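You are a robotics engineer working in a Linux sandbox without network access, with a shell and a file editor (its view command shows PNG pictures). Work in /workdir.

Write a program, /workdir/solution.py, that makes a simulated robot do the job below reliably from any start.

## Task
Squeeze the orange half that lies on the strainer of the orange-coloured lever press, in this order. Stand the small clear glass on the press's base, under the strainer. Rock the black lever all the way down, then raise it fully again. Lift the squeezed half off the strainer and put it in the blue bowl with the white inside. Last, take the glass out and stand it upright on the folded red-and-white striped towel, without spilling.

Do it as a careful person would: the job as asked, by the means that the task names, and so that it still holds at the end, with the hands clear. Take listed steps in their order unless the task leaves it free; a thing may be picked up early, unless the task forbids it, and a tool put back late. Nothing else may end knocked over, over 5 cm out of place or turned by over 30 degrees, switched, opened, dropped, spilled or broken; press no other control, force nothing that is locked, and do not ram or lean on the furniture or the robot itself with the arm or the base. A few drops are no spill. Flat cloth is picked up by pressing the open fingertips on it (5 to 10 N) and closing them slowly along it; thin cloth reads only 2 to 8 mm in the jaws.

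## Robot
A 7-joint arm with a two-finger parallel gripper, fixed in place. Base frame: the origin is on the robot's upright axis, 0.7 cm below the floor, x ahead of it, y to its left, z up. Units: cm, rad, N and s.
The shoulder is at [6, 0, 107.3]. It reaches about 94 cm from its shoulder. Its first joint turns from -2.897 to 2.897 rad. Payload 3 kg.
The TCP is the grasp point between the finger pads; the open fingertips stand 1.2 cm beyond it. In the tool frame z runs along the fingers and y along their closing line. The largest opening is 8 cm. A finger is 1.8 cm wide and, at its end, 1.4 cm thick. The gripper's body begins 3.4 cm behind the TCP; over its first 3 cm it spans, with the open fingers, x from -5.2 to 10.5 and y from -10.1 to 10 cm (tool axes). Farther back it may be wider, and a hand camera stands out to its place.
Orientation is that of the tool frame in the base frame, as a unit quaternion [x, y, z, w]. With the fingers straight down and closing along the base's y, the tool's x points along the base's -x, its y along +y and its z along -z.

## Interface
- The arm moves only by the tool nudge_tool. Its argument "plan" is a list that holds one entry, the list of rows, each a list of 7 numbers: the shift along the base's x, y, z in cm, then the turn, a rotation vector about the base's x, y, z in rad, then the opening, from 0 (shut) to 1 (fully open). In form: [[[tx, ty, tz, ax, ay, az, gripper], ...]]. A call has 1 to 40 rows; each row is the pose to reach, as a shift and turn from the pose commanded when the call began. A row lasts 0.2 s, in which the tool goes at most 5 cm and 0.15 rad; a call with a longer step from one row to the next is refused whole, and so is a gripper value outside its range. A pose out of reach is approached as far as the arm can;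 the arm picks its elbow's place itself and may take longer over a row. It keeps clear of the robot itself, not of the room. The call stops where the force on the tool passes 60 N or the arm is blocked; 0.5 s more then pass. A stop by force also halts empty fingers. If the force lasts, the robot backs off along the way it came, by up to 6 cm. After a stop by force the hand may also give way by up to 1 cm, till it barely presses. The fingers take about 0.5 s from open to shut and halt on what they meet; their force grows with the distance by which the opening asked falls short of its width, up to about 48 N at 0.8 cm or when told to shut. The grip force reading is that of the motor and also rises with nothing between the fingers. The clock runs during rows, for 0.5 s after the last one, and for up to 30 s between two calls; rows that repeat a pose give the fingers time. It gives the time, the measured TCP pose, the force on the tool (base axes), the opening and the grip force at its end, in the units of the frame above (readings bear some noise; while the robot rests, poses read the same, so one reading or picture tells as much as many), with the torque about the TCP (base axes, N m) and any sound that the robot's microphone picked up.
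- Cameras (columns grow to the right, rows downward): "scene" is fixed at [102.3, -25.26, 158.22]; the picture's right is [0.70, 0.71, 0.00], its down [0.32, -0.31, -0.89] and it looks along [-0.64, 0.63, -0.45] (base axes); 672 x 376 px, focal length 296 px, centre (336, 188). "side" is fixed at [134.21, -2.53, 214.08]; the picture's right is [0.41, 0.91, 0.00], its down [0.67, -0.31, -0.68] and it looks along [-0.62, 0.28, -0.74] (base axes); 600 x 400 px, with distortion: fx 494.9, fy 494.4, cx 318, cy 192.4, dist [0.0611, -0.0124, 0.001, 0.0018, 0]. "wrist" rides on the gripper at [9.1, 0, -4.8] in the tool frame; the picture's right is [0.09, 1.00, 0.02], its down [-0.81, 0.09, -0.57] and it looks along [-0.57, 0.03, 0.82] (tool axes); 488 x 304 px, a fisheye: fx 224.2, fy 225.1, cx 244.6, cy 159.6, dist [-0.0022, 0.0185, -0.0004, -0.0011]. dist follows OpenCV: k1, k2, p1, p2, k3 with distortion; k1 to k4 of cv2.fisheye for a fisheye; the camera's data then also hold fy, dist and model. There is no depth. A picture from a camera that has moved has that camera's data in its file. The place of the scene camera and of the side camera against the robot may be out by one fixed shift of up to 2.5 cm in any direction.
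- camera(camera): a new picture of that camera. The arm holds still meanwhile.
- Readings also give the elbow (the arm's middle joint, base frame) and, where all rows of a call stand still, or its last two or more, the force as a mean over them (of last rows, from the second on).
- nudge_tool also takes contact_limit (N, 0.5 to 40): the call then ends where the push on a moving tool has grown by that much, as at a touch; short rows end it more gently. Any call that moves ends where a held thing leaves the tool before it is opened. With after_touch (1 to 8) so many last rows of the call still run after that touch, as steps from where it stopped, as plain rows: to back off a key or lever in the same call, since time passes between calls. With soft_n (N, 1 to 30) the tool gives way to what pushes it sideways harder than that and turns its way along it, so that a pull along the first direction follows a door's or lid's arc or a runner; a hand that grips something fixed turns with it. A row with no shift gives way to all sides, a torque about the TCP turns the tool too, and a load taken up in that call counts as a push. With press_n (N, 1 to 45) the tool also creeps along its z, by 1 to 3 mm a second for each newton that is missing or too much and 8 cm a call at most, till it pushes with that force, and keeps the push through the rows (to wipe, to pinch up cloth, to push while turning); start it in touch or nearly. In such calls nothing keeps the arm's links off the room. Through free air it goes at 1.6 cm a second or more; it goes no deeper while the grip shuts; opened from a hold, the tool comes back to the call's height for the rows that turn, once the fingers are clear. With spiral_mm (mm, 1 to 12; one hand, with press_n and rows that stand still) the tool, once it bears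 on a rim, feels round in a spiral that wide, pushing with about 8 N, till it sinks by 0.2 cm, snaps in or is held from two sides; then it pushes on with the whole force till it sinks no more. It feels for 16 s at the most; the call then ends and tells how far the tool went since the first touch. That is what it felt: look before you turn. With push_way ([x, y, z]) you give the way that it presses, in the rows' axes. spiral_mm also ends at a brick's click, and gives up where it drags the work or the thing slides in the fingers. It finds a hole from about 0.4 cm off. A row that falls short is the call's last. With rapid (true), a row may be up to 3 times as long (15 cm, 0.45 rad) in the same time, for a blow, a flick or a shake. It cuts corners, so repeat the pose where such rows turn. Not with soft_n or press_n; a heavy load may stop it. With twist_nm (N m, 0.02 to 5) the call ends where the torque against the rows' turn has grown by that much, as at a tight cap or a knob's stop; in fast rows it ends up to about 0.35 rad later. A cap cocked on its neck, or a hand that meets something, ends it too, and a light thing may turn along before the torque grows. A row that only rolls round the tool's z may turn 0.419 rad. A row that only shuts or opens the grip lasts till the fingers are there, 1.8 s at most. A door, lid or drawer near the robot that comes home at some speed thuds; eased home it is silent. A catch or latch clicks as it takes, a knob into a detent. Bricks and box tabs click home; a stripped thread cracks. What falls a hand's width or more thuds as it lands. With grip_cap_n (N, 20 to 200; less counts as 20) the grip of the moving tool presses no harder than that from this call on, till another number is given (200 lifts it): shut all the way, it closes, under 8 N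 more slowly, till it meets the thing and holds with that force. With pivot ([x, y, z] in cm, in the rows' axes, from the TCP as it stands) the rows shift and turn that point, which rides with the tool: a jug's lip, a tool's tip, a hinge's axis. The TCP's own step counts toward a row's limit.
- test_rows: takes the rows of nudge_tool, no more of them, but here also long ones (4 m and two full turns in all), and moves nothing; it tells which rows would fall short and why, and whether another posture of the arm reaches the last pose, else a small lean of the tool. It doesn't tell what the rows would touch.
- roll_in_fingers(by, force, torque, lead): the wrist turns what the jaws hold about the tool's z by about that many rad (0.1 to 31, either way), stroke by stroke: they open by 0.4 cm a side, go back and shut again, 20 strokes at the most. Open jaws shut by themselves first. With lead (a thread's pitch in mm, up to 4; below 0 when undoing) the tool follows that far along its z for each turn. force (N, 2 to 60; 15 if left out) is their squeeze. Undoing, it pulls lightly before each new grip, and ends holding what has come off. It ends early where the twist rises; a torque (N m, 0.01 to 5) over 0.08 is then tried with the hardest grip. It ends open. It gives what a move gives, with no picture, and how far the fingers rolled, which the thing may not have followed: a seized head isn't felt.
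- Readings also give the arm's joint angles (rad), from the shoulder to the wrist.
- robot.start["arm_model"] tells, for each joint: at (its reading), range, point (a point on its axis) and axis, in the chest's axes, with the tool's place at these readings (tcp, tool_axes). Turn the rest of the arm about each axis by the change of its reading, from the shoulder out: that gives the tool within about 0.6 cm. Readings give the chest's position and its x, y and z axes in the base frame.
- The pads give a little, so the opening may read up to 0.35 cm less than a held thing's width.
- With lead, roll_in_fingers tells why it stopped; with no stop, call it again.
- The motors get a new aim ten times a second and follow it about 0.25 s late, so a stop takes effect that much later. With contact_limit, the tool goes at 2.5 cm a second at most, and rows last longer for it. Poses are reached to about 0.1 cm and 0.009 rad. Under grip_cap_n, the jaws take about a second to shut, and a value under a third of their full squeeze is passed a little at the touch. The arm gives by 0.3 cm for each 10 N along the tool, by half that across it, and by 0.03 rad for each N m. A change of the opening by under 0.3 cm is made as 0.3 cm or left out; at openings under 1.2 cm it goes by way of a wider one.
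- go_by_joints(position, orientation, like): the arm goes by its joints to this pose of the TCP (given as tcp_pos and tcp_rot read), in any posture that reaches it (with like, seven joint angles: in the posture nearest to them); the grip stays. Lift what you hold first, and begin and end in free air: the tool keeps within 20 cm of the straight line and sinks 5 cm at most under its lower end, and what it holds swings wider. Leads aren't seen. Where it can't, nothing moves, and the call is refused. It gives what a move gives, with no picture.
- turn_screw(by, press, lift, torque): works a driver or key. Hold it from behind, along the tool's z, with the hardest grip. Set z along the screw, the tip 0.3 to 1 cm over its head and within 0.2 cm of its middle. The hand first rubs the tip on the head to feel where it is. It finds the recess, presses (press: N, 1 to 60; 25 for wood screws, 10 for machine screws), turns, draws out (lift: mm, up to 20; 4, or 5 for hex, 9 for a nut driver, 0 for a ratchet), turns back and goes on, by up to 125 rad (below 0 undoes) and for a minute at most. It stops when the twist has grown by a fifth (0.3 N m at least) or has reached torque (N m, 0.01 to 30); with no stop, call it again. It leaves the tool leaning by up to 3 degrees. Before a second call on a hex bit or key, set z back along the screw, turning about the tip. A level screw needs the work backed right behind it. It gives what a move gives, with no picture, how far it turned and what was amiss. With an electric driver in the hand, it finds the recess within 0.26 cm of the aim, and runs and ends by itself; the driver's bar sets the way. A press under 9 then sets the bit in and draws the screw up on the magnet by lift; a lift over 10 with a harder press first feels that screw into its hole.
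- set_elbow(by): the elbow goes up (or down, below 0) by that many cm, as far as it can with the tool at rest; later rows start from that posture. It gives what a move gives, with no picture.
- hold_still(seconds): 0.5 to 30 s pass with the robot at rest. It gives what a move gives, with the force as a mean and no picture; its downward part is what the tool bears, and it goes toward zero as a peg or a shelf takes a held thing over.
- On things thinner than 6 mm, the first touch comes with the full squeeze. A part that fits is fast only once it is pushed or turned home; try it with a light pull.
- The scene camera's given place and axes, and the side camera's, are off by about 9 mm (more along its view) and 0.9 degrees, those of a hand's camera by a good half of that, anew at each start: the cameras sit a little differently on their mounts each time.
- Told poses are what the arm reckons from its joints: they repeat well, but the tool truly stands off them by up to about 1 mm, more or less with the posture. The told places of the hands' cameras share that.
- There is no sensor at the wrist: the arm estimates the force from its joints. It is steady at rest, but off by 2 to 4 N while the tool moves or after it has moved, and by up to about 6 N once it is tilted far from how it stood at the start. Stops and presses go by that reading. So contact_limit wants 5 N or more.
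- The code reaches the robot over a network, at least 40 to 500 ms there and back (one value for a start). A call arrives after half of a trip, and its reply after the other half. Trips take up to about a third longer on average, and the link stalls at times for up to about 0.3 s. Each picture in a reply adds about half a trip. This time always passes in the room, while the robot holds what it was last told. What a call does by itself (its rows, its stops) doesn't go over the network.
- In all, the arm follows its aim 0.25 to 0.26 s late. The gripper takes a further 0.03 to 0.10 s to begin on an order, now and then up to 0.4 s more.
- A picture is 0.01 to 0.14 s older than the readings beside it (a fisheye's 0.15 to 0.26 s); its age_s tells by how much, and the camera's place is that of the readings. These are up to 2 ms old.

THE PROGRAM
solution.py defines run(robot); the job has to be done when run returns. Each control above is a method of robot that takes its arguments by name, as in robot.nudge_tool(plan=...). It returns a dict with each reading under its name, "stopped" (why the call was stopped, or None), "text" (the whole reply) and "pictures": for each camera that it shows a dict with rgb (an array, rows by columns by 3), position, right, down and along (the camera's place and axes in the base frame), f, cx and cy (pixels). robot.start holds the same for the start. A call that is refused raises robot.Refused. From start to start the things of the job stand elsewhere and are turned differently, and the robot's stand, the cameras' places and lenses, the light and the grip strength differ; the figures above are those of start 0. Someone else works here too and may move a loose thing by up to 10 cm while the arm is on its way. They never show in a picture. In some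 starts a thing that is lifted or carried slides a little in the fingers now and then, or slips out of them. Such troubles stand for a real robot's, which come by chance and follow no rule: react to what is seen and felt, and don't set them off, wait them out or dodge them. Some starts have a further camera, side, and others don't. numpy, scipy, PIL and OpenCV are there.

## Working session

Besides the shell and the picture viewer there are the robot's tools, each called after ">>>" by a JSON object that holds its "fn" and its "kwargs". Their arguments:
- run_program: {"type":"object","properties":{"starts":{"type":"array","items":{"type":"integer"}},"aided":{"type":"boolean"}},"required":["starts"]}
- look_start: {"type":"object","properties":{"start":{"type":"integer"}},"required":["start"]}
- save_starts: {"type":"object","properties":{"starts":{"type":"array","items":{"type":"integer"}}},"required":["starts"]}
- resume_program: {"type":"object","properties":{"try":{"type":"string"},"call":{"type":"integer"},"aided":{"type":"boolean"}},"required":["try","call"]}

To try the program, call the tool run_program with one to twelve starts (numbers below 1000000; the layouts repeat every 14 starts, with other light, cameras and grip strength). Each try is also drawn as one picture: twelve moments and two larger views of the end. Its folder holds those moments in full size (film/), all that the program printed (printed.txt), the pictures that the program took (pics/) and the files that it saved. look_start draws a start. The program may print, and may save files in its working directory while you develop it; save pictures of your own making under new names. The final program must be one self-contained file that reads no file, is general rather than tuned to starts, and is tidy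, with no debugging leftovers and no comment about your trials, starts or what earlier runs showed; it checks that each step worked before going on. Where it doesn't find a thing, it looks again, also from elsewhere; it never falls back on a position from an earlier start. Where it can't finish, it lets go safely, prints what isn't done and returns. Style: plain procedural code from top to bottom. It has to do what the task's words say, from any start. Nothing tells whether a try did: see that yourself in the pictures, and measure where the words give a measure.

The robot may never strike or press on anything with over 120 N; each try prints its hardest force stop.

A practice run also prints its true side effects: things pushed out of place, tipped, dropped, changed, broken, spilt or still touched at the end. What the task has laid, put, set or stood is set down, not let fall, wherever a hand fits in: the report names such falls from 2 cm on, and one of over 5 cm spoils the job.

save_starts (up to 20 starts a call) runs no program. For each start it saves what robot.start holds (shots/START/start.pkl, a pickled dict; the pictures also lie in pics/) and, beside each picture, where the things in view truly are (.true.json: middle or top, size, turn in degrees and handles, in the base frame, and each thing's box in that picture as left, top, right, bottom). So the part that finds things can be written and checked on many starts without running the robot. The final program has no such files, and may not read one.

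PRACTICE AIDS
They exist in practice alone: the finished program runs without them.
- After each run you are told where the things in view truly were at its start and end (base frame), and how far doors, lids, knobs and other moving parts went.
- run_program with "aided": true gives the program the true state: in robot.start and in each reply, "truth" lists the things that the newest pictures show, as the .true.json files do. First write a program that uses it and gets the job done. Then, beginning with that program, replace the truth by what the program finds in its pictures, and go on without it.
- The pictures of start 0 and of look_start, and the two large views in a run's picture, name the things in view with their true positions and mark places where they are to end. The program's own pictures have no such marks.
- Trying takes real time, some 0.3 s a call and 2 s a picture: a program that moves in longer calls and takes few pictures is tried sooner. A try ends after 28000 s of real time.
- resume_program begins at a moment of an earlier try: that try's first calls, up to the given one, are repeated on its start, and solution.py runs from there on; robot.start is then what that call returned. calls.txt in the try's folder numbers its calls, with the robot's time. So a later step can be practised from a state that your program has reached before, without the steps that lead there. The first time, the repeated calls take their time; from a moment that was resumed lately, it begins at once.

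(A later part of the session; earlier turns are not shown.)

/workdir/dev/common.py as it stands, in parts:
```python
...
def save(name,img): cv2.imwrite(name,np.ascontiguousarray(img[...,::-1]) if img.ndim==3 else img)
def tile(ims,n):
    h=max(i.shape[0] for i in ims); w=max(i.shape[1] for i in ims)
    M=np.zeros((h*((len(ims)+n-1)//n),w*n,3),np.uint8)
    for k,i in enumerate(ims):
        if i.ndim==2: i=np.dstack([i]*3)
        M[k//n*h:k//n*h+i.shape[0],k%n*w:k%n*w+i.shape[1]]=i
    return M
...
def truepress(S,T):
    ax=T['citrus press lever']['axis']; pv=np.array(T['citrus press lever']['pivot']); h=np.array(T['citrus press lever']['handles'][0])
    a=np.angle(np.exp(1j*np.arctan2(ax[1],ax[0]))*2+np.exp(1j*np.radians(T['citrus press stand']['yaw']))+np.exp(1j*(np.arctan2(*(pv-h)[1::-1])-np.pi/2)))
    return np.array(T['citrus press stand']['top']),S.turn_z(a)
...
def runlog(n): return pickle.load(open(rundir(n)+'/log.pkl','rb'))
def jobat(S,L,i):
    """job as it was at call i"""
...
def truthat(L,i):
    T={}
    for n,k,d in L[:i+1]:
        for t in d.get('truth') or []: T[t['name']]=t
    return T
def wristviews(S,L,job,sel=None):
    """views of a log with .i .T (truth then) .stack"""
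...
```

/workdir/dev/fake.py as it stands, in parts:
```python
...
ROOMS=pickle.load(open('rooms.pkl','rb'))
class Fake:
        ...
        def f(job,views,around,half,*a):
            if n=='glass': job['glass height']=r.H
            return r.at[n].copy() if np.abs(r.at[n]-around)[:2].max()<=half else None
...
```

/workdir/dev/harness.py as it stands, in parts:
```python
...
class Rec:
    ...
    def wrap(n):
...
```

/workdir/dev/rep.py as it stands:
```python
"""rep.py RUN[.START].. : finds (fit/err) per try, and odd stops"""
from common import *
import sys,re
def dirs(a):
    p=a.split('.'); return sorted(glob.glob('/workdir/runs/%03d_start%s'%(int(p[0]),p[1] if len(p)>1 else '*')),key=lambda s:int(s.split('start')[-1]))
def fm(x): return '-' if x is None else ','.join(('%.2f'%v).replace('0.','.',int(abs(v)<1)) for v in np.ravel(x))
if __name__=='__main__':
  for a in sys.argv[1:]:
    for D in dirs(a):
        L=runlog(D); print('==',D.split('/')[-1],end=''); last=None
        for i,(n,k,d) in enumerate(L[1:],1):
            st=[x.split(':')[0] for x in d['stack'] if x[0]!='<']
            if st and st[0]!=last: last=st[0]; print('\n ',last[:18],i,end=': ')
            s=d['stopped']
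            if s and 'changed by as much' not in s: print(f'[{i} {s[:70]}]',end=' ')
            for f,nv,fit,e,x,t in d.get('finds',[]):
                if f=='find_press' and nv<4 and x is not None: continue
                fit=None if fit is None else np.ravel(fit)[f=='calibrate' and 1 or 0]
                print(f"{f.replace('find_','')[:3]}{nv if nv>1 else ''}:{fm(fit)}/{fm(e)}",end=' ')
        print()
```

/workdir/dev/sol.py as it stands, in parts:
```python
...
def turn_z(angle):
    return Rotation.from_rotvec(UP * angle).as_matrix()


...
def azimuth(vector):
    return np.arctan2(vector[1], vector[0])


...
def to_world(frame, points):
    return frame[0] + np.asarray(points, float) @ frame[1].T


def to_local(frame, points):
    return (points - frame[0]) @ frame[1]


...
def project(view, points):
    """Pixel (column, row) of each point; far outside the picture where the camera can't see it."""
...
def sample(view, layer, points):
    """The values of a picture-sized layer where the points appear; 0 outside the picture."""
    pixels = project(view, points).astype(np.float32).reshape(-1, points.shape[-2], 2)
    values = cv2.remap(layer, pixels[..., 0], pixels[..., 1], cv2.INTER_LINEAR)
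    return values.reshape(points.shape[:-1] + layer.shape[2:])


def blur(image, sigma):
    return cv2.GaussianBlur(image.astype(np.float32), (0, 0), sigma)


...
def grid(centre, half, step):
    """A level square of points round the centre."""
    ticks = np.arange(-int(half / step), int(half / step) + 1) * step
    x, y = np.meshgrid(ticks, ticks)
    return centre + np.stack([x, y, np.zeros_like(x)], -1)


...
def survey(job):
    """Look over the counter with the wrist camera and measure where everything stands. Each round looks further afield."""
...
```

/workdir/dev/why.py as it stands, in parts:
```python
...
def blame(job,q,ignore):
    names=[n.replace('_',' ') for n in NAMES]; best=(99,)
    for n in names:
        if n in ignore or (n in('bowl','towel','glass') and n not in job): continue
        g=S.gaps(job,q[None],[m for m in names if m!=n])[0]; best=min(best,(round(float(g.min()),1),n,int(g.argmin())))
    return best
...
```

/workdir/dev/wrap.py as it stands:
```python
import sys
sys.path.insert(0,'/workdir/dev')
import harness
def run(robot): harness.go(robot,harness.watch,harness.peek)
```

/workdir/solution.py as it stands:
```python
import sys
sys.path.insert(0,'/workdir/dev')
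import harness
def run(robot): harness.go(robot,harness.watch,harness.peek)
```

```bash
cd /workdir/dev; export OMP_NUM_THREADS=1 OPENBLAS_NUM_THREADS=1
python3 rep.py 17.16 17.20 17.21 17.32| cut -c1-900; python3 rep.py 17 | grep -v "^ *survey" | grep -E "==|/-|\[|[a-z]2:" | cut -c1-200; python3 rep.py 17 | grep -o "bow[0-9]:[^ ]*" | tr '\n' ' '
```

```text
== 017_start16
  survey 1: cal:-/1.10 cal:-/1.10 cal:-/1.10 cal:-/1.10 cal:-/1.10 cal:-/1.10 
== 017_start20
  survey 1: cal9:.03/.02 pre9:.76/.41,-1.17 fit9:.40/.25,-.12 tow9:.86/.81 bow9:.48/.39 gla9:.59/.02,-.05 ora9:.39/- cal9:.02/-.05 pre9:.75/.41,-1.17 fit9:.39/.27,-.12 tow9:.86/.79 bow9:.49/.14 gla9:.66/.03,.00 ora9:.40/- cal9:.02/.03 pre9:.75/.41,-1.17 fit9:.40/.18,.03 tow9:.87/.83 bow9:.50/.20 gla9:.55/.05,-.05 ora9:.44/- cal9:.03/.03 pre9:.84/.41,-1.17 fit9:.46/.20,-.12 tow9:.87/.99 bow9:.44/- cal9:.03/.05 pre9:.69/.41,-1.17 fit9:.33/.20,.03 tow9:.80/.63 bow9:.47/.24 gla9:.56/.03,-.10 ora9:.37/- [181 the arm was blocked (hand on something outside); the commanded pose is] cal9:.02/-.01 pre9:.79/.41,-1.17 fit9:.39/.23,.18 tow9:.87/.47 bow9:.48/.12 gla9:.40/.13,.00 ora9:.40/- 
== 017_start21
  survey 1: cal9:.02/-.02 pre9:1.05/.44,-3.58 fit9:.54/.13,-.43 tow9:.90/1.16 bow9:.42/- cal9:.03/-.01 pre9:1.05/.44,-3.58 fit9:.53/.13,-.58 tow9:.91/1.23 bow9:.41/- cal9:.02/-.05 pre9:1.04/.63,-3.58 fit9:.53/.19,-.28 tow9:.90/1.01 bow9:.41/- cal9:.03/-.00 pre9:1.04/.44,-3.58 fit9:.54/.13,-.58 tow9:.81/1.02 bow9:.41/- cal:-/-.00 cal9:.03/-.02 pre9:1.01/.44,-3.58 fit9:.53/.07,-.58 tow9:.76/1.18 bow9:.43/- 
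== 017_start32
  survey 1: cal9:.03/.06 pre9:1.11/.36,-2.89 fit9:.50/.17,-.19 tow9:.87/1.15 bow9:.44/- cal:-/.06 cal:-/.06 cal9:.03/.12 pre9:1.08/.85,-2.89 fit9:.53/.11,-.04 tow9:.80/1.09 bow9:.46/.65 gla9:.57/.08,-.05 ora9:.80/.78 
  stand_glass_under_ 65: gla:.84/.09 gla:.83/.08 gla:.82/.08 gla:.85/.14 fit:.45/.20,-1.24 gla3:.62/.17 
  rock_lever 90: gla:.44/.21 
  put_orange_in_bowl 111: bow:.65/.25 ora:.72/.16 
  stand_glass_on_tow 136: gla:.50/.06 gla:.60/.25 gla:.70/.23 gla:.66/.15 tow:.85/.04 gla3:.69/.30 tow3:.85/.53 
== 017_start14
  stand_glass_under_ 35: gla:.63/.06 gla:.60/.10 gla:.27/- gla3:.22/- gla3:.33/- gla3:.65/.12 gla:.62/.18 gla:.62/.01 gla:.63/.06 gla:.73/.05 fit:.38/.21,-2.18 gla3:.65/.18 
  rock_lever 87: gla:.33/- 
== 017_start15
  stand_glass_under_ 30: gla:.74/.22 gla:.80/.19 gla:.27/- gla3:.21/- gla3:.60/.12 gla:.68/.18 gla:.70/.13 gla:.70/.17 gla:.71/.17 fit:.47/.30,-1.40 gla3:.62/.26 
== 017_start16
== 017_start19
== 017_start20
== 017_start21
== 017_start22
  rock_lever 59: gla:.36/- 
== 017_start23
== 017_start24
== 017_start25
  rock_lever 56: gla:.36/- 
  stand_glass_on_tow 103: gla:.37/- gla3:.45/.13 gla:.37/.53 gla:.48/.12 gla:.51/.19 gla:.45/.11 tow:.85/.23 tow:.80/.41 gla3:.64/.05 tow3:.71/.18 
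== 017_start27
== 017_start32
bow9:.47/.23 bow9:.63/.14 bow9:.50/.33 bow9:.48/.39 bow9:.49/.14 bow9:.50/.20 bow9:.44/- bow9:.47/.24 bow9:.48/.12 bow9:.42/- bow9:.41/- bow9:.41/- bow9:.41/- bow9:.43/- bow9:.73/.23 bow9:.51/.27 bow9:.64/.17 bow9:.66/.10 bow9:.47/.32 bow9:.44/- bow9:.46/.65 
```

```bash
cd /workdir/dev; export OMP_NUM_THREADS=1 OPENBLAS_NUM_THREADS=1; cat > t30.py <<'E'
from fake import *
def rooms(run,calls):
    L=runlog(run); r=Fake(int(run.split('.')[1])%14,'none')
    for i in calls:
        job=jobat(S,L,i); T=truthat(L,i); P=truepress(S,T); u,v,a=ROOMS[int(run.split('.')[1])%14]; R=P[1]@S.turn_z(-np.radians(a)); room=(P[0]-R@[u,v,2],R)
        print(run,i,'press err',S.to_local(P,job['press'][0]).round(),round(np.degrees(S.azimuth(P[1].T@job['press'][1][:,0]))),'room err',S.to_local(room,job['room'][0]).round(),round(np.degrees(S.azimuth(R.T@job['room'][1][:,0]))),job['posture'],blame(job,job['posture'],()),'tcp room',S.to_local(room,job['pose'][0]).round())
if __name__=='__main__': rooms(sys.argv[1],[int(x) for x in sys.argv[2:]])
E
python3 show.py 17.16 | cut -c1-140; python3 t30.py 17.16 1 5; python3 show.py 17.20 176 184 | cut -c1-170;  python3 t30.py 17.20 180 181; python3 - <<'E'
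from common import *
for r in ('17.21','17.32'):
    L=runlog(r); print(r,[(i,[(f[1],f[2]) for f in d['finds'] if f[0]=='calibrate']) for i,(n,k,d) in enumerate(L) if any(f[0]=='calibrate' and f[1]<3 for f in d.get('finds',[]))])
E
```

```text
1 survey:901>look_at:849 go p [  3.2 -35.9  44.8] yp 81 90 F [0 0 0] o 8.0 
2 survey:901>look_at:849 go p [ -0.3 -31.3  37.1] yp 108 90 F [0 0 1] o 8.0 
3 survey:901>look_at:849 nu p [ -0.3 -31.3  37.1] yp 63 90 F [0 1 2] o 8.0 
4 survey:901>look_at:849 cam wrist  juice [-39.7 -12.2   1.2]t0 orange[-0.3 -0.3 13.9]t0
5  ho p [-0.3 16.9 37.1] yp -117 90 F [ 0 -1  2] o 8.0 
6  cam wrist  juice [39.2 -2.2  1.2]t0 orange[ -0.3 -14.1  13.9]t0
7  cam scene  juice [39.2 -2.2  1.2]t0 orange[ -0.3 -14.1  13.9]t0
17.16 1 press err [0. 1. 1.] 1 room err [0. 1. 1.] 1 [-1.37 -0.43 -0.02  1.69 -0.01  1.88 -0.76] (8.6, 'trunk', 0) tcp room [-53.  -2.  48.]
17.16 5 press err [  0. -14.   1.] -179 room err [-116.   79.    1.] -179 [-1.23 -0.44 -0.03  1.91 -0.01  1.67  0.01] (-19.6, 'wall', 9) tcp room [-55.   4.  40.]
176 survey:901>look_at:849 cam wrist  juice [-19.  -25.9   2.2]t0 orange[ 0.2 -0.8 14.9]t0
177 survey:901>look_at:849 go p [-32.9 -44.9  25.7] yp -149 75 F [ 1  0 -1] o 8.01 
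178 survey:901>look_at:849 nu p [-32.9 -44.9  25.6] yp -149 75 F [ 0 -1 -1] o 8.01 
179 survey:901>look_at:849 cam wrist  juice [-19.  -25.9   2.2]t0 orange[ 0.2 -0.8 14.9]t0
180 survey:901>look_at:849 go p [-34.  -25.2  27.3] yp -155 80 F [ 0 -2 -1] o 8.01 
181 survey:901>look_at:849 go p [-26.9  -6.8  21. ] yp -148 84 F [0 0 0] o 8.01 was blocked (hand on something outside)
182 survey:901>look_at:849 go p [-22.9  -8.6  17.6] yp 37 81 F [ 0  3 -1] o 8.01 
183 survey:901>look_at:849 nu p [-23.   -8.6  17.5] yp 38 81 F [0 1 1] o 8.01 
184 survey:901>look_at:849 cam wrist  juice [-19.  -25.9   2.2]t0 orange[ 0.2 -0.8 14.9]t0
17.20 180 press err [-0.  1.  0.] -9 room err [37. 89.  0.] 37 [ 1.13 -0.5   0.05  2.18  0.    1.64 -0.29] (8.0, 'trunk', 0) tcp room [-93.   8.  29.]
17.20 181 press err [-0.  1.  0.] -9 room err [37. 89.  0.] 37 [ 0.95 -0.04  0.01  1.9  -0.05  1.37 -0.55] (5.1, 'door ajar', 9) tcp room [-85.  26.  23.]
17.21 [(127, [(1, None)])]
17.32 [(33, [(1, None), (0, None)])]
```

```bash
cd /workdir/dev; export OMP_NUM_THREADS=1 OPENBLAS_NUM_THREADS=1; cat > t31.py <<'E'
from common import *
import sol as S
ims=[]
for r,ks in (('17.16',[0]),('17.20',[0,2]),('17.21',[1])):
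    L=runlog(r); job=jobat(S,L,1); V=wristviews(S,L,job,lambda i,s:i<16)
    for k in ks:
        v=V[k]; ims+=[v['rgb'].astype(np.uint8),(255*np.dstack([v['orange'],v['green'],v['white']])).astype(np.uint8),(255*np.dstack([v['red'],0*v['red'],v['blue']])).astype(np.uint8)]
save('z.png',tile(ims,3))
E
python3 t31.py
```

```text
(no output)
```

View /workdir/dev/z.png

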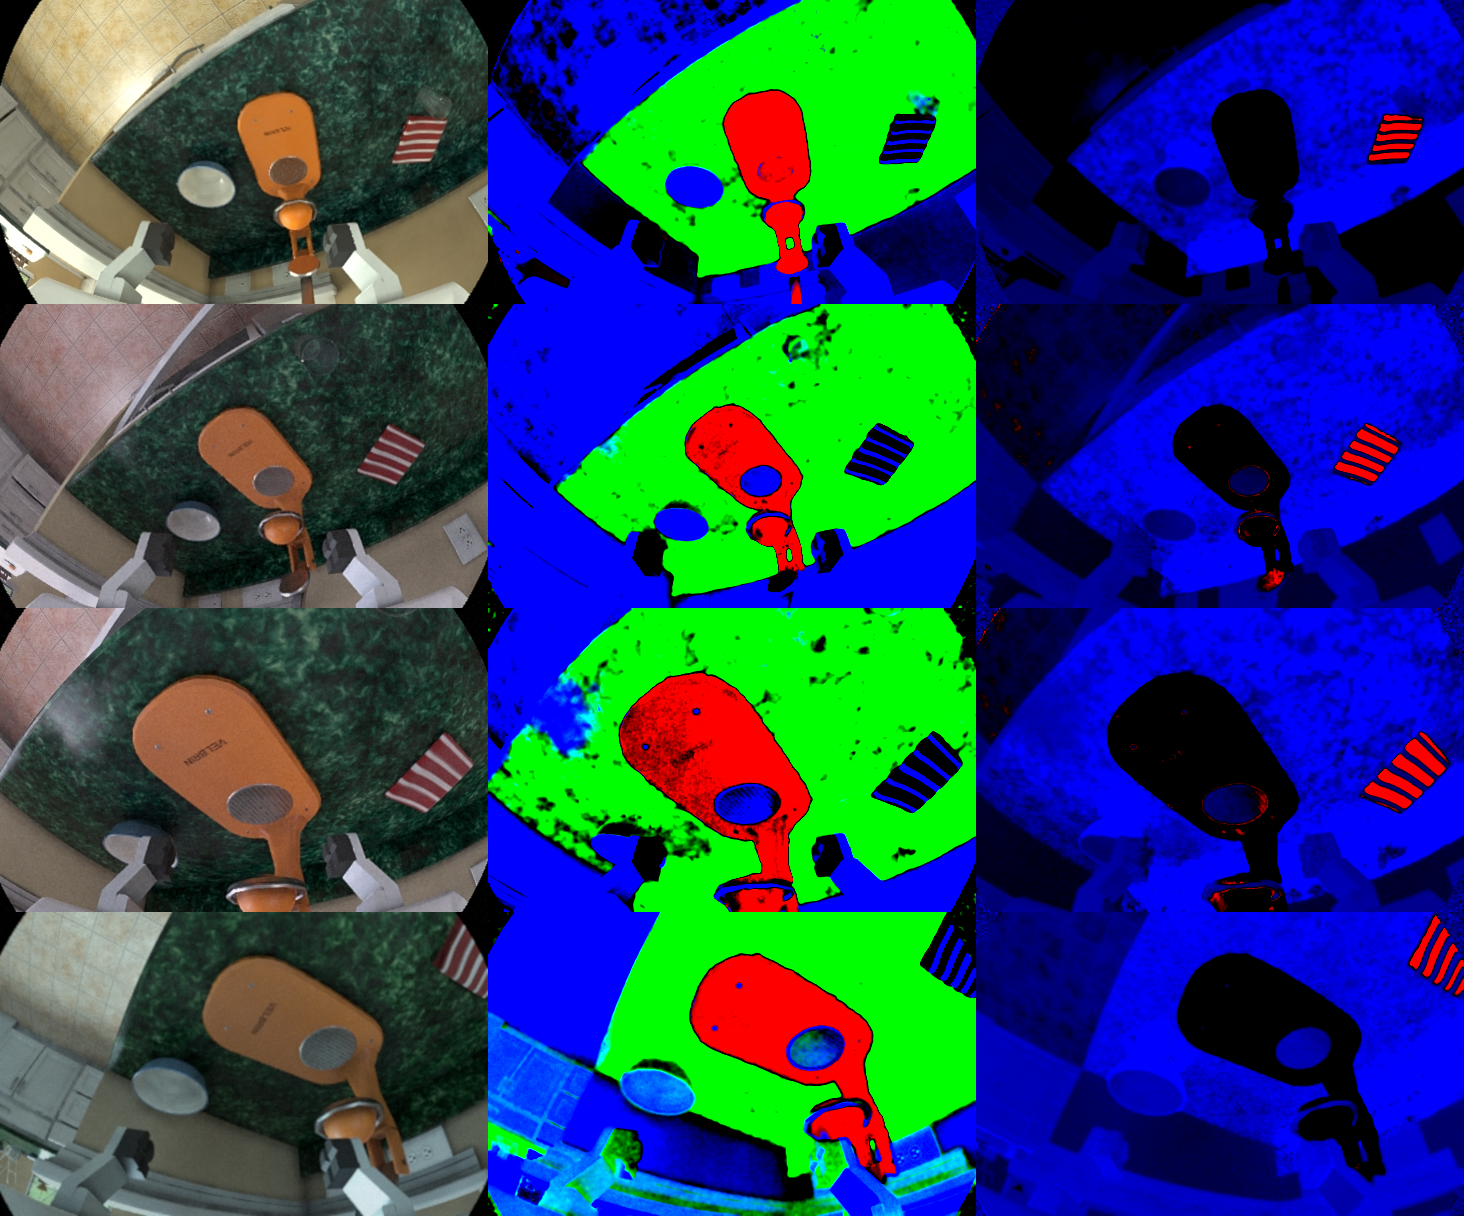

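```bash
cd /workdir/dev; export OMP_NUM_THREADS=1 OPENBLAS_NUM_THREADS=1; cat > t32.py <<'E'
from common import *
import sol as S
from rep import dirs
def wy(c): l=np.log(np.asarray(c,float)+6); return np.stack([l[...,0]-l[...,1],l[...,1]-l[...,2]],-1)
def fpts(job,opening): return np.array([[[0.8,s*(opening/2+y-0.45*(z+1.2)),z] for s in(-1,1) for y in(0.9,1.2,1.5) for z in np.linspace(-1.2,-2.6,6)]])
rows=[];ims=[]
for D in dirs('10')+dirs('11')+dirs('17'):
    L=runlog(D); job=jobat(S,L,1); V=wristviews(S,L,job,lambda i,s:i<12 or i%5==0); T=truthat(L,12); P=truepress(S,T)
    F=np.array([np.median(S.sample(v,v['rgb'],S.to_world(v['tcp'],fpts(job,v['opening'])))[0],0) for v in V if v['opening']>7]); f=wy(F)
    v=V[0]; med=lambda pts,q=50:np.percentile(wy(S.sample(v,S.blur(v['rgb'],.6),pts).reshape(-1,3)),q,axis=0)
    tw=wy(S.sample(v,S.blur(v['rgb'],.6),S.grid(np.array(T['folded tea towel']['centre']),4,.3)).reshape(-1,3)); tw=np.median(tw[tw[:,0]>np.percentile(tw[:,0],60)],0)
    row=np.r_[np.median(f,0),f.std(0),med(S.to_world(P,S.grid(np.array([0,-13,0.]),5,.5))),med(S.to_world(P,S.grid(np.array([0,0,15.5]),1.5,.3))),tw,med(S.grid(np.array(T['cereal bowl']['centre'])+[0,0,3],4,.5)),med(S.to_world(P,S.grid(np.array([-15,-8,-2.]),4,.5))),med(S.to_world(P,S.grid(np.zeros(3),3,.5)))]
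    rows.append(row)
    if len(rows)%3==0:
        im=v['rgb'].astype(np.uint8).copy()
        for x,y in S.project(v,S.to_world(v['tcp'],fpts(job,8)))[0]: cv2.circle(im,(int(x),int(y)),1,(255,0,0),-1)
        ims.append(im[200:,60:460])
X=np.array(rows); N='finger fstd base fruit red bowl stone grate'.split()
for k,n in enumerate(N):
    x=X[:,2*k:2*k+2]; y=x-X[:,:2]; print(f'{n:7s} raw',x.min(0),x.max(0),x.std(0),' balanced',y.min(0),y.max(0),y.std(0), 'y-.6w raw',(x@[-.6,1]).min().round(2),(x@[-.6,1]).max().round(2),'bal',(y@[-.6,1]).min().round(2),(y@[-.6,1]).max().round(2))
save('z.png',tile(ims,3))
E
python3 t32.py
```

```text
finger  raw [-0.17 -0.07] [0.03 0.09] [0.05 0.04]  balanced [0. 0.] [0. 0.] [0. 0.] y-.6w raw -0.07 0.13 bal 0.0 0.0
fstd    raw [0. 0.] [0.11 0.05] [0.02 0.01]  balanced [-0.02 -0.08] [0.19 0.11] [0.05 0.04] y-.6w raw -0.01 0.02 bal -0.12 0.07
base    raw [0.33 0.39] [0.6  1.14] [0.07 0.17]  balanced [0.4  0.42] [0.61 1.12] [0.05 0.16] y-.6w raw 0.11 0.88 bal 0.12 0.83
fruit   raw [0.36 0.53] [0.64 1.8 ] [0.07 0.28]  balanced [0.4  0.56] [0.67 1.79] [0.06 0.27] y-.6w raw 0.24 1.54 bal 0.24 1.47
red     raw [ 0.38 -0.14] [0.97 0.3 ] [0.12 0.1 ]  balanced [ 0.46 -0.09] [0.97 0.29] [0.11 0.08] y-.6w raw -0.62 -0.18 bal -0.62 -0.19
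bowl    raw [-0.14 -0.03] [0.07 0.14] [0.05 0.05]  balanced [-0.07 -0.02] [0.05 0.08] [0.02 0.02] y-.6w raw -0.05 0.16 bal -0.03 0.11
stone   raw [-0.77  0.07] [-0.3   0.48] [0.12 0.12]  balanced [-0.78  0.09] [-0.28  0.46] [0.12 0.11] y-.6w raw 0.36 0.9 bal 0.32 0.79
grate   raw [ 0.01 -0.01] [0.44 0.38] [0.12 0.11]  balanced [0.07 0.01] [0.43 0.45] [0.11 0.11] y-.6w raw -0.09 0.19 bal -0.06 0.19
```

View /workdir/dev/z.png

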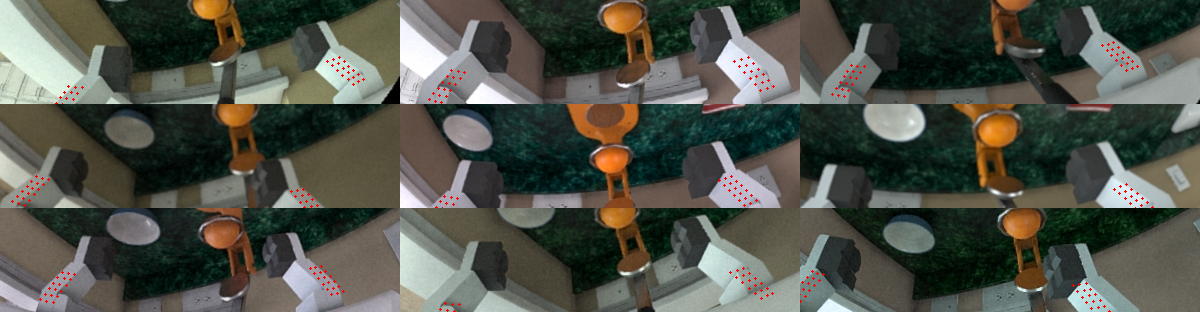

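```bash
cd /workdir/dev && wc -l parts/*.py && cat parts/a_head.py parts/b_geom.py parts/c_move.py
```

```text
   61 parts/a_head.py
  243 parts/b_geom.py
  115 parts/c_move.py
  171 parts/d_cam.py
  245 parts/e_find.py
   82 parts/f_survey.py
  318 parts/g_task.py
 1235 total
"""Squeeze an orange half with a lever press, then put the half in the bowl and the glass on the towel.

Lengths are in cm and angles in rad. A pose or frame is a pair (position, matrix whose columns are the axes).
The dict `job` carries the robot, its last reading and all that has been found so far.
"""
import itertools

import cv2
import numpy as np
from scipy import ndimage, optimize
from scipy.spatial.transform import Rotation

DEG = np.pi / 180
UP = np.array([0.0, 0.0, 1.0])
ATTEMPTS = 6
FULL_OPENING, HELD_WIDTH = 8.0, 4.0

# The arm with all joints at zero, from the shoulder.
JOINT_POINTS = np.array([[0, 0, 0], [0, 0, 0], [0, 0, 31.6], [8.25, 0, 31.6], [0, 0, 70], [0, 0, 70], [-8.8, 0, 80.7]])
JOINT_AXES = np.eye(3)[[2, 1, 2, 1, 2, 1, 2]]
TCP_AT_ZERO = np.array([-8.8, 0, 90.7])
STRAIGHT_ELBOW = 0.47
CAMERA_TILT = 35 * DEG
# Balls that cover the arm (link, x, y, z, radius) and, in the tool's axes, the hand (x, y, z, radius).
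ARM_BALLS = np.array([
    [2, 0, 0, 21, 7.5], [2, 8.25, 5.5, 31.6, 7], [3, 8.25, -5.5, 31.6, 7], [3, 0, 0, 41, 7], [4, 0, 1, 49, 7],
    [4, 0, 7, 55, 4.5], [4, 0, 9, 62, 4.5], [4, 0, 8, 70, 6], [5, 0, 0, 70, 6], [5, -8.8, 0, 66.5, 5.7],
    [5, -8.8, 0, 72, 5.5]])
HAND_BALLS = np.array(
    [[0, y, -5.5, 2.1] for y in np.linspace(-8.3, 8.3, 9)] + [[0, y, -7.8, 3.0] for y in np.linspace(-7.4, 7.4, 5)]
    + [[0, 0, -12.8, 4.6], [0, 6, -12.3, 3], [0, -6, -12.3, 3], [10, 0, -6.1, 1.9], [6, 0, -8, 1.2], [-3.6, 0, -7, 2.3],
       [0, 4.6, 0.3, 0.9], [0, -4.6, 0.3, 0.9], [0, 5.2, -2, 1.3], [0, -5.2, -2, 1.3]])
BALL_LINKS = np.r_[ARM_BALLS[:, 0], [6] * len(HAND_BALLS)].astype(int)
BALL_POINTS = np.r_[ARM_BALLS[:, 1:4], HAND_BALLS[:, :3] + TCP_AT_ZERO]
BALL_RADII = np.r_[ARM_BALLS[:, 4], HAND_BALLS[:, 3]]

# The press in its own frame: origin on the middle of the grate, x to the right, y toward the column.
GRATE_HEIGHT, GRATE_RADIUS = 2.0, 4.9
BASE_HALF_WIDTH, BASE_FRONT, BASE_BACK, BASE_CORNER = 8.5, -21.5, 9.5, 7.0
RING_TOP, RING_RADIUS = 13.9, 5.2
HINGE = np.array([0.0, 7.8, 19.2])
LEVER_UP, LEVER_LENGTH, HANDLE_WIDTH = 62 * DEG, 28.3, 2.6
SEAT = np.array([0.0, 0.35, 13.2])
ORANGE_RADIUS = 3.55
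BOWL_RADIUS, BOWL_HEIGHT = 7.3, 5.8
TOWEL_HALF, TOWEL_HEIGHT = 7.3, 1.7
# A typical glass; its radii go with its height, which is measured.
GLASS_HEIGHT, RIM_RATIO, FOOT_RATIO = 8.9, 0.358, 0.28
# Worktops are about this high. It only seeds the measurement.
USUAL_COUNTER = 91.5

# Looks over the counter: the spot (to the right of the press, back from the edge), then swing, distance, dip, camera up.
SURVEY = ((5, 24, 0, 55, 55, False), (15, 24, -30, 42, 55, False), (0, 22, 0, 32, 50, False),
          (-16, 12, -25, 34, 65, False), (-25, 32, 0, 38, 70, False), (-32, 14, 30, 34, 60, False),
          (-38, 26, -20, 32, 52, False), (-30, 18, -45, 34, 50, True), (-14, 18, -40, 34, 48, True))
# Steps by which the hand nears the glass: so far back from it, so far above it.
APPROACH = ((12, 12), (10, 5), (6.5, 0.5), (4.2, 0))


class Failure(Exception):
    """A step that can't be completed."""


# ---------------------------------------------------------------- geometry

def turn_z(angle):
    return Rotation.from_rotvec(UP * angle).as_matrix()


def heading(angle):
    return np.array([np.cos(angle), np.sin(angle), 0.0])


def azimuth(vector):
    return np.arctan2(vector[1], vector[0])


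def unit(vectors):
    return vectors / (np.linalg.norm(vectors, axis=-1, keepdims=True) + 1e-9)


def to_world(frame, points):
    return frame[0] + np.asarray(points, float) @ frame[1].T


def to_local(frame, points):
    return (points - frame[0]) @ frame[1]


def at_height(point, z):
    return np.array([point[0], point[1], z])


def shifted(pose, shift):
    return pose[0] + shift, pose[1]


def facing(pose):
    return azimuth(pose[1][:, 2])


def drawn_back(pose, distance):
    return shifted(pose, -distance * heading(facing(pose)))


def apart(points, other):
    """The distance in plan."""
    return np.linalg.norm((points - other)[..., :2], axis=-1)


def aim(yaw, pitch, camera_up=False):
    """Tool axes for fingers that point along yaw, dip by pitch and close level."""
    z = heading(yaw) * np.cos(pitch) - UP * np.sin(pitch)
    y = heading(yaw + np.pi / 2) * (-1 if camera_up else 1)
    return np.c_[np.cross(y, z), y, z]


def bearing(job, point):
    return azimuth(point - job["shoulder"])


def outside_rectangle(x, y, xs, ys, corner=0.0):
    """Signed distance to a rectangle with round corners."""
    dx = np.maximum(xs[0] - x, x - xs[1]) + corner
    dy = np.maximum(ys[0] - y, y - ys[1]) + corner
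    return np.hypot(np.maximum(dx, 0), np.maximum(dy, 0)) + np.minimum(np.maximum(dx, dy), 0) - corner


def outside_base(x, y):
    return outside_rectangle(x, y, (-BASE_HALF_WIDTH, BASE_HALF_WIDTH), (BASE_FRONT, BASE_BACK), BASE_CORNER)


def on_counter(job, points):
    x, y, _ = np.moveaxis(to_local(job["room"], points), -1, 0)
    return (x > -125) & (x < 3) & (y > -1) & (y < 62)


def onto_ground(job, points):
    """The points set down on what lies under them: the counter, the press's base or the towel."""
    x, y, _ = np.moveaxis(to_local(job["press"], points), -1, 0)
    rise = np.maximum(GRATE_HEIGHT * (outside_base(x, y) < 0), TOWEL_HEIGHT * (apart(points, job["towel"]) < TOWEL_HALF))
    return points + (job["counter"] + rise - points[..., 2])[..., None] * UP


# ---------------------------------------------------------------- planning

def link_frames(job, postures):
    """How each link is turned and shifted from the zero posture, for many postures at once."""
    turn = np.tile(np.eye(3), (len(postures), 1, 1))
    shift = np.tile(job["shoulder"], (len(postures), 1))
    turns, shifts = [], []
    for point, axis, angle in zip(JOINT_POINTS, JOINT_AXES, postures.T):
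        cross = np.cross(np.eye(3), axis)
        joint = np.eye(3) + np.sin(angle)[:, None, None] * cross + (1 - np.cos(angle))[:, None, None] * (cross @ cross)
        shift = shift + turn @ point
        turn = turn @ joint
        shift = shift - turn @ point
        turns.append(turn)
        shifts.append(shift)
    return np.stack(turns, 1), np.stack(shifts, 1)


def tool_poses(job, postures):
    turns, shifts = link_frames(job, postures)
    return turns[:, 6] @ TCP_AT_ZERO + shifts[:, 6], turns[:, 6]


def reach(job, postures, positions, axes, rounds):
    """Move each posture to its pose with the least joint motion, as the arm does. Also gives how far it misses."""
    for _ in range(rounds):
        turns, shifts = link_frames(job, postures)
        tcp = turns[:, 6] @ TCP_AT_ZERO + shifts[:, 6]
        twist = Rotation.from_matrix(axes @ turns[:, 6].transpose(0, 2, 1)).as_rotvec()
        error = np.c_[(positions - tcp) / 30, twist]
        lines = np.einsum("njab,jb->nja", turns, JOINT_AXES)
        points = np.einsum("njab,jb->nja", turns, JOINT_POINTS) + shifts
        columns = np.concatenate([np.cross(lines, tcp[:, None] - points) / 30, lines], 2)
        square = columns.transpose(0, 2, 1) @ columns + 1e-3 * np.eye(6)
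        step = (columns @ np.linalg.solve(square, error[..., None]))[..., 0]
        step /= np.maximum(1, np.abs(step).max(1, keepdims=True) / 0.3)
        postures = np.clip(postures + step, job["low"], job["high"])
    return postures, np.linalg.norm(error, axis=1)


def solids(job, ignore):
    """What the arm has to keep off: (frame, x range, y range, z range, corner radius) for each."""
    def post(point, radius, height):
        return (np.asarray(point, float), np.eye(3)), (-radius, radius), (-radius, radius), (0, height), radius

    room, press = job["room"], job["press"]
    door = to_world(room, [-71, 33, 0]), room[1] @ turn_z(32 * DEG)
    lever = to_world(press, HINGE), press[1] @ Rotation.from_rotvec([np.pi / 2 - LEVER_UP, 0, 0]).as_matrix()
    found = {
        "counter": (room, (-300, 0), (0, 70), (-90, 0), 0),
        "drawers": (room, (-300, 0), (-25, 0), (-90, -4), 0),
        "wall": (room, (-300, 20), (61, 90), (0, 150), 0),
        "half wall": (room, (-0.5, 14), (-2, 70), (-90, 25), 0),
        "ledge": (room, (-7, 20), (-6, 70), (21, 30), 0),
        "cabinet": (room, (-125, -70), (32, 70), (47, 150), 0),
        "door ajar": (door, (-48, 0), (-2, 25), (47, 150), 0),
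        "trunk": post(job["shoulder"] - 40 * UP, 8.5, 43),
        "mast": post(job["shoulder"] + [-24, 17, -40], 3.5, 90),
        "mast head": post(job["shoulder"] + [-20.5, 20, 45], 9, 9),
        "base": (press, (-BASE_HALF_WIDTH, BASE_HALF_WIDTH), (BASE_FRONT, BASE_BACK), (-5, 0), BASE_CORNER),
        "column": (press, (-2.3, 2.3), (5.6, 9.6), (0, 21), 1),
        "strainer": post(to_world(press, SEAT - 1.2 * UP), RING_RADIUS, RING_TOP - SEAT[2] + 1.2),
        "plunger": (lever, (-3.4, 3.4), (-3.2, 0), (4, 11), 0),
        "lever": (lever, (-1.4, 1.4), (-1.4, 1.4), (0, LEVER_LENGTH), 1.4),
    }
    for name, radius, height in (("bowl", BOWL_RADIUS + 0.5, BOWL_HEIGHT), ("towel", 1.4 * TOWEL_HALF, TOWEL_HEIGHT),
                                 ("glass", 4.0, GLASS_HEIGHT + 1)):
        if name in job:
            found[name] = post(job[name], radius, height)
    return [solid for name, solid in found.items() if name not in ignore]


def gaps(job, postures, ignore=()):
    """The free distance round each ball of the arm, for each posture."""
    turns, shifts = link_frames(job, postures)
    balls = np.einsum("njab,jb->nja", turns[:, BALL_LINKS], BALL_POINTS) + shifts[:, BALL_LINKS]
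    nearest = np.inf
    for frame, xs, ys, zs, corner in solids(job, ignore):
        x, y, z = np.moveaxis(to_local(frame, balls), -1, 0)
        nearest = np.minimum(nearest, outside_rectangle(outside_rectangle(x, y, xs, ys, corner), z, (-np.inf, 0), zs))
    return nearest - BALL_RADII


def seed_postures(job, pose):
    """Elbow-up postures from which to look for a way to hold this pose."""
    toward = bearing(job, pose[0])
    wrist = [0.0, 1.3, 0.0]
    if pose[1][2, 0] > 0.6:
        side = np.sign(np.sin(azimuth(pose[1][:, 2]) - toward))
        wrist = [1.8 * side, 1.0, 0.5 * side]
    return [[toward + swing, lean, -swing, 2.0, *wrist] for swing, lean in ((0, 0.2), (0.9, 0.6), (-0.9, 0.6))]


def best_route(job, options, ignore=(), from_here=False, least_gap=-0.3):
    """Of (penalty, poses) options, the one that the arm can follow with most room to spare.

    Gives its poses and the posture to begin it in, or None.
    """
    if from_here:
        options = [(penalty, [job["pose"]] + poses) for penalty, poses in options]
    starts = [(k, seed) for k, (_, poses) in enumerate(options)
              for seed in ([job["posture"]] if from_here else seed_postures(job, poses[0]))]
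    which = np.array([k for k, _ in starts])
    positions = np.array([[pose[0] for pose in poses] for _, poses in options])[which]
    axes = np.array([[pose[1] for pose in poses] for _, poses in options])[which]
    first, miss = reach(job, np.array([seed for _, seed in starts]), positions[:, 0], axes[:, 0], 30)
    postures, gap = first, gaps(job, first, ignore)
    allowed = np.minimum(gap - 0.3, least_gap) if from_here else least_gap
    slack = np.minimum(first - job["low"], job["high"] - first)
    travel = np.abs(first - job["posture"]).max(1)
    for leg in range(1, positions.shape[1]):
        shift = positions[:, leg] - positions[:, leg - 1]
        twist = Rotation.from_matrix(axes[:, leg] @ axes[:, leg - 1].transpose(0, 2, 1)).as_rotvec()
        steps = 1 + int(max(np.linalg.norm(shift, axis=1).max() / 3, np.linalg.norm(twist, axis=1).max() / 0.2))
        for part in np.arange(1, steps + 1) / steps:
            before = postures
            postures, off = reach(job, postures, positions[:, leg - 1] + part * shift,
                                  Rotation.from_rotvec(part * twist).as_matrix() @ axes[:, leg - 1], 3)
            miss = np.maximum(miss, off)
            gap = np.minimum(gap, gaps(job, postures, ignore))
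            slack = np.minimum(slack, np.minimum(postures - job["low"], job["high"] - postures))
            travel += np.abs(postures - before).max(1)
    cost = np.array([penalty for penalty, _ in options])[which] + 0.15 * travel
    cost += 2 * np.exp(-np.maximum(gap, -3) / 1.2).sum(1) + 4 * np.exp(-slack / 0.15).sum(1)
    cost[(miss > 0.006) | (gap < allowed).any(1)] = np.inf
    best = np.argmin(cost)
    if np.isinf(cost[best]):
        return None
    return options[which[best]][1][int(from_here):], first[best]


def free_way(job, goal):
    """Postures to pass through on the way to the goal posture, with room all along; or None."""
    def roomy(postures, margin):
        near = np.abs(postures - ends[:, None]).max(2, keepdims=True)
        return (gaps(job, postures) > np.minimum(margin, (end_gaps[:, None] - 0.3 + margin * near).min(0))).all(1)

    def passable(froms, tos, margin):
        ways = np.linspace(*np.broadcast_arrays(froms, tos), 20)
        return roomy(ways.reshape(-1, 7), margin).reshape(20, -1).all(0)

    def length(froms, tos):
        return np.linalg.norm((tos - froms) * [1.5, 1.5, 1, 1, 0.6, 0.6, 0.4], axis=-1)

    start = job["posture"]
    ends = np.array([start, goal])
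    end_gaps = gaps(job, ends)
    if passable(start, ends[1:], 4)[0]:
        return [goal]
    chance = np.random.default_rng(0)
    for spread, margin in ((0.25, 4), (0.5, 4), (0.4, 3), (0.7, 2), (0.4, 1)):
        vias = np.clip(np.linspace(start, goal, 300) + chance.normal(0, spread, (300, 7)), job["low"], job["high"])
        vias = vias[roomy(vias, margin)]
        firsts, seconds = (vias[passable(end, vias, margin)] for end in ends)
        total = length(start, firsts)[:, None] + length(firsts[:, None], seconds) + length(seconds, goal)
        a, b = np.unravel_index(np.argsort(total, axis=None)[:400], total.shape)
        good = np.flatnonzero(passable(firsts[a], seconds[b], margin))
        if len(good):
            return [firsts[a[good[0]]], seconds[b[good[0]]], goal]
    return None


# ---------------------------------------------------------------- moving

def note(job, reading):
    job["reading"] = reading
    job["pose"] = np.array(reading["tcp_pos"], float), Rotation.from_quat(reading["tcp_rot"]).as_matrix()
    job["posture"] = np.array(reading["joint angles"], float)


def follow(job, poses, origin=None, **limits):
    """One row for each pose, counted from origin or else from where the tool is. True unless the call was stopped."""
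    origin = origin or job["pose"]
    for begin in range(0, len(poses), 40):
        batch = poses[begin:begin + 40]
        rows = [np.r_[position - origin[0], Rotation.from_matrix(axes @ origin[1].T).as_rotvec(), job["grip"]].tolist()
                for position, axes in batch]
        note(job, job["robot"].nudge_tool(plan=[rows], **limits))
        if job["reading"]["stopped"]:
            return False
        origin = batch[-1]
    return True


def glide(job, goals, step=2.5, **limits):
    """Straight lines through the goal poses, eased at both ends, at up to `step` cm a row."""
    poses = []
    for start, goal in zip([job["pose"]] + goals, goals):
        shift = goal[0] - start[0]
        twist = Rotation.from_matrix(goal[1] @ start[1].T).as_rotvec()
        count = 1 + int(max(np.linalg.norm(shift) / step, np.linalg.norm(twist) / 0.1))
        pace = np.convolve(np.ones(count), np.ones(3 if step > 1 else 1))
        for part in np.cumsum(pace) / pace.sum():
            poses.append((start[0] + part * shift, Rotation.from_rotvec(part * twist).as_matrix() @ start[1]))
    return follow(job, poses + poses[-1:], **limits)


def feel_toward(job, goal, step=0.5, limit=7):
    """Move to the goal but stop at a touch. True if it got there. A stop counts as a touch only if it repeats."""
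    for attempt in range(5):
        before = job["pose"][0]
        if glide(job, [goal], step, contact_limit=limit) or np.linalg.norm(job["pose"][0] - goal[0]) < 0.15:
            return True
        if attempt and np.linalg.norm(job["pose"][0] - before) < 0.3:
            break
        step, limit = min(step, 0.25), 5
    return False


def open_hand(job, width=FULL_OPENING):
    """Gives the opening reached."""
    job["grip"], job["held"] = min(width / FULL_OPENING, 1.0), None
    follow(job, [job["pose"]] * 6)
    return job["reading"]["opening"]


def grip(job, name, force):
    """Shut the hand on a thing. Gives the opening reached."""
    job["grip"], job["held"] = 0.0, name
    follow(job, [job["pose"]] * 6, grip_cap_n=force)
    return job["reading"]["opening"]


def travel(job, posture):
    """Take the empty hand through free air to another posture. True if it got there."""
    robot = job["robot"]
    way = free_way(job, posture)
    for goal in way or []:
        count = int(np.abs(goal - job["posture"]).max() / 0.9 + 0.95)
        stops = np.linspace(job["posture"], goal, count + 1)[1:]
        for like, position, axes in zip(stops, *tool_poses(job, stops)):
            try:
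                note(job, robot.go_by_joints(position=position.tolist(), like=like.tolist(),
                                             orientation=Rotation.from_matrix(axes).as_quat().tolist()))
            except robot.Refused:
                follow(job, list(zip(*tool_poses(job, np.linspace(job["posture"], like, 36)))))
            if job["reading"]["stopped"]:
                return False
    return way is not None


def begin_route(job, options, ignore=(), least_gap=-0.3):
    """Choose the best option and bring the empty hand to its first pose. Gives the option's poses, or None."""
    for allowance in (0, 0, 0.9, 0.9):
        choice = options and best_route(job, options, ignore, least_gap=least_gap - allowance)
        if choice:
            poses, posture = choice
            if travel(job, posture) and glide(job, poses[:1], 1):
                return poses
            options = [option for option in options if not np.allclose(option[1][0][1], poses[0][1])]
    return None


def onward_route(job, options):
    """The poses of the best option for going on from here with something in the hand."""
    for least_gap in (-0.3, -1.2):
        choice = best_route(job, options, ("glass" if job["held"] == "glass" else "bowl",), True, least_gap)
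        if choice:
            return choice[0]
    raise Failure("I find no way to carry the %s on" % job["held"])


def holding(job):
    return job["reading"]["opening"] > HELD_WIDTH


def carry(job, goals, step):
    """Glide with something in the hand. False if it has slipped out."""
    for goal in goals:
        if np.linalg.norm(goal[0] - job["pose"][0]) > 0.2 and not glide(job, [goal], step):
            note(job, job["robot"].hold_still(seconds=1))
            if not holding(job):
                return False
            feel_toward(job, goal)
    return holding(job)
```

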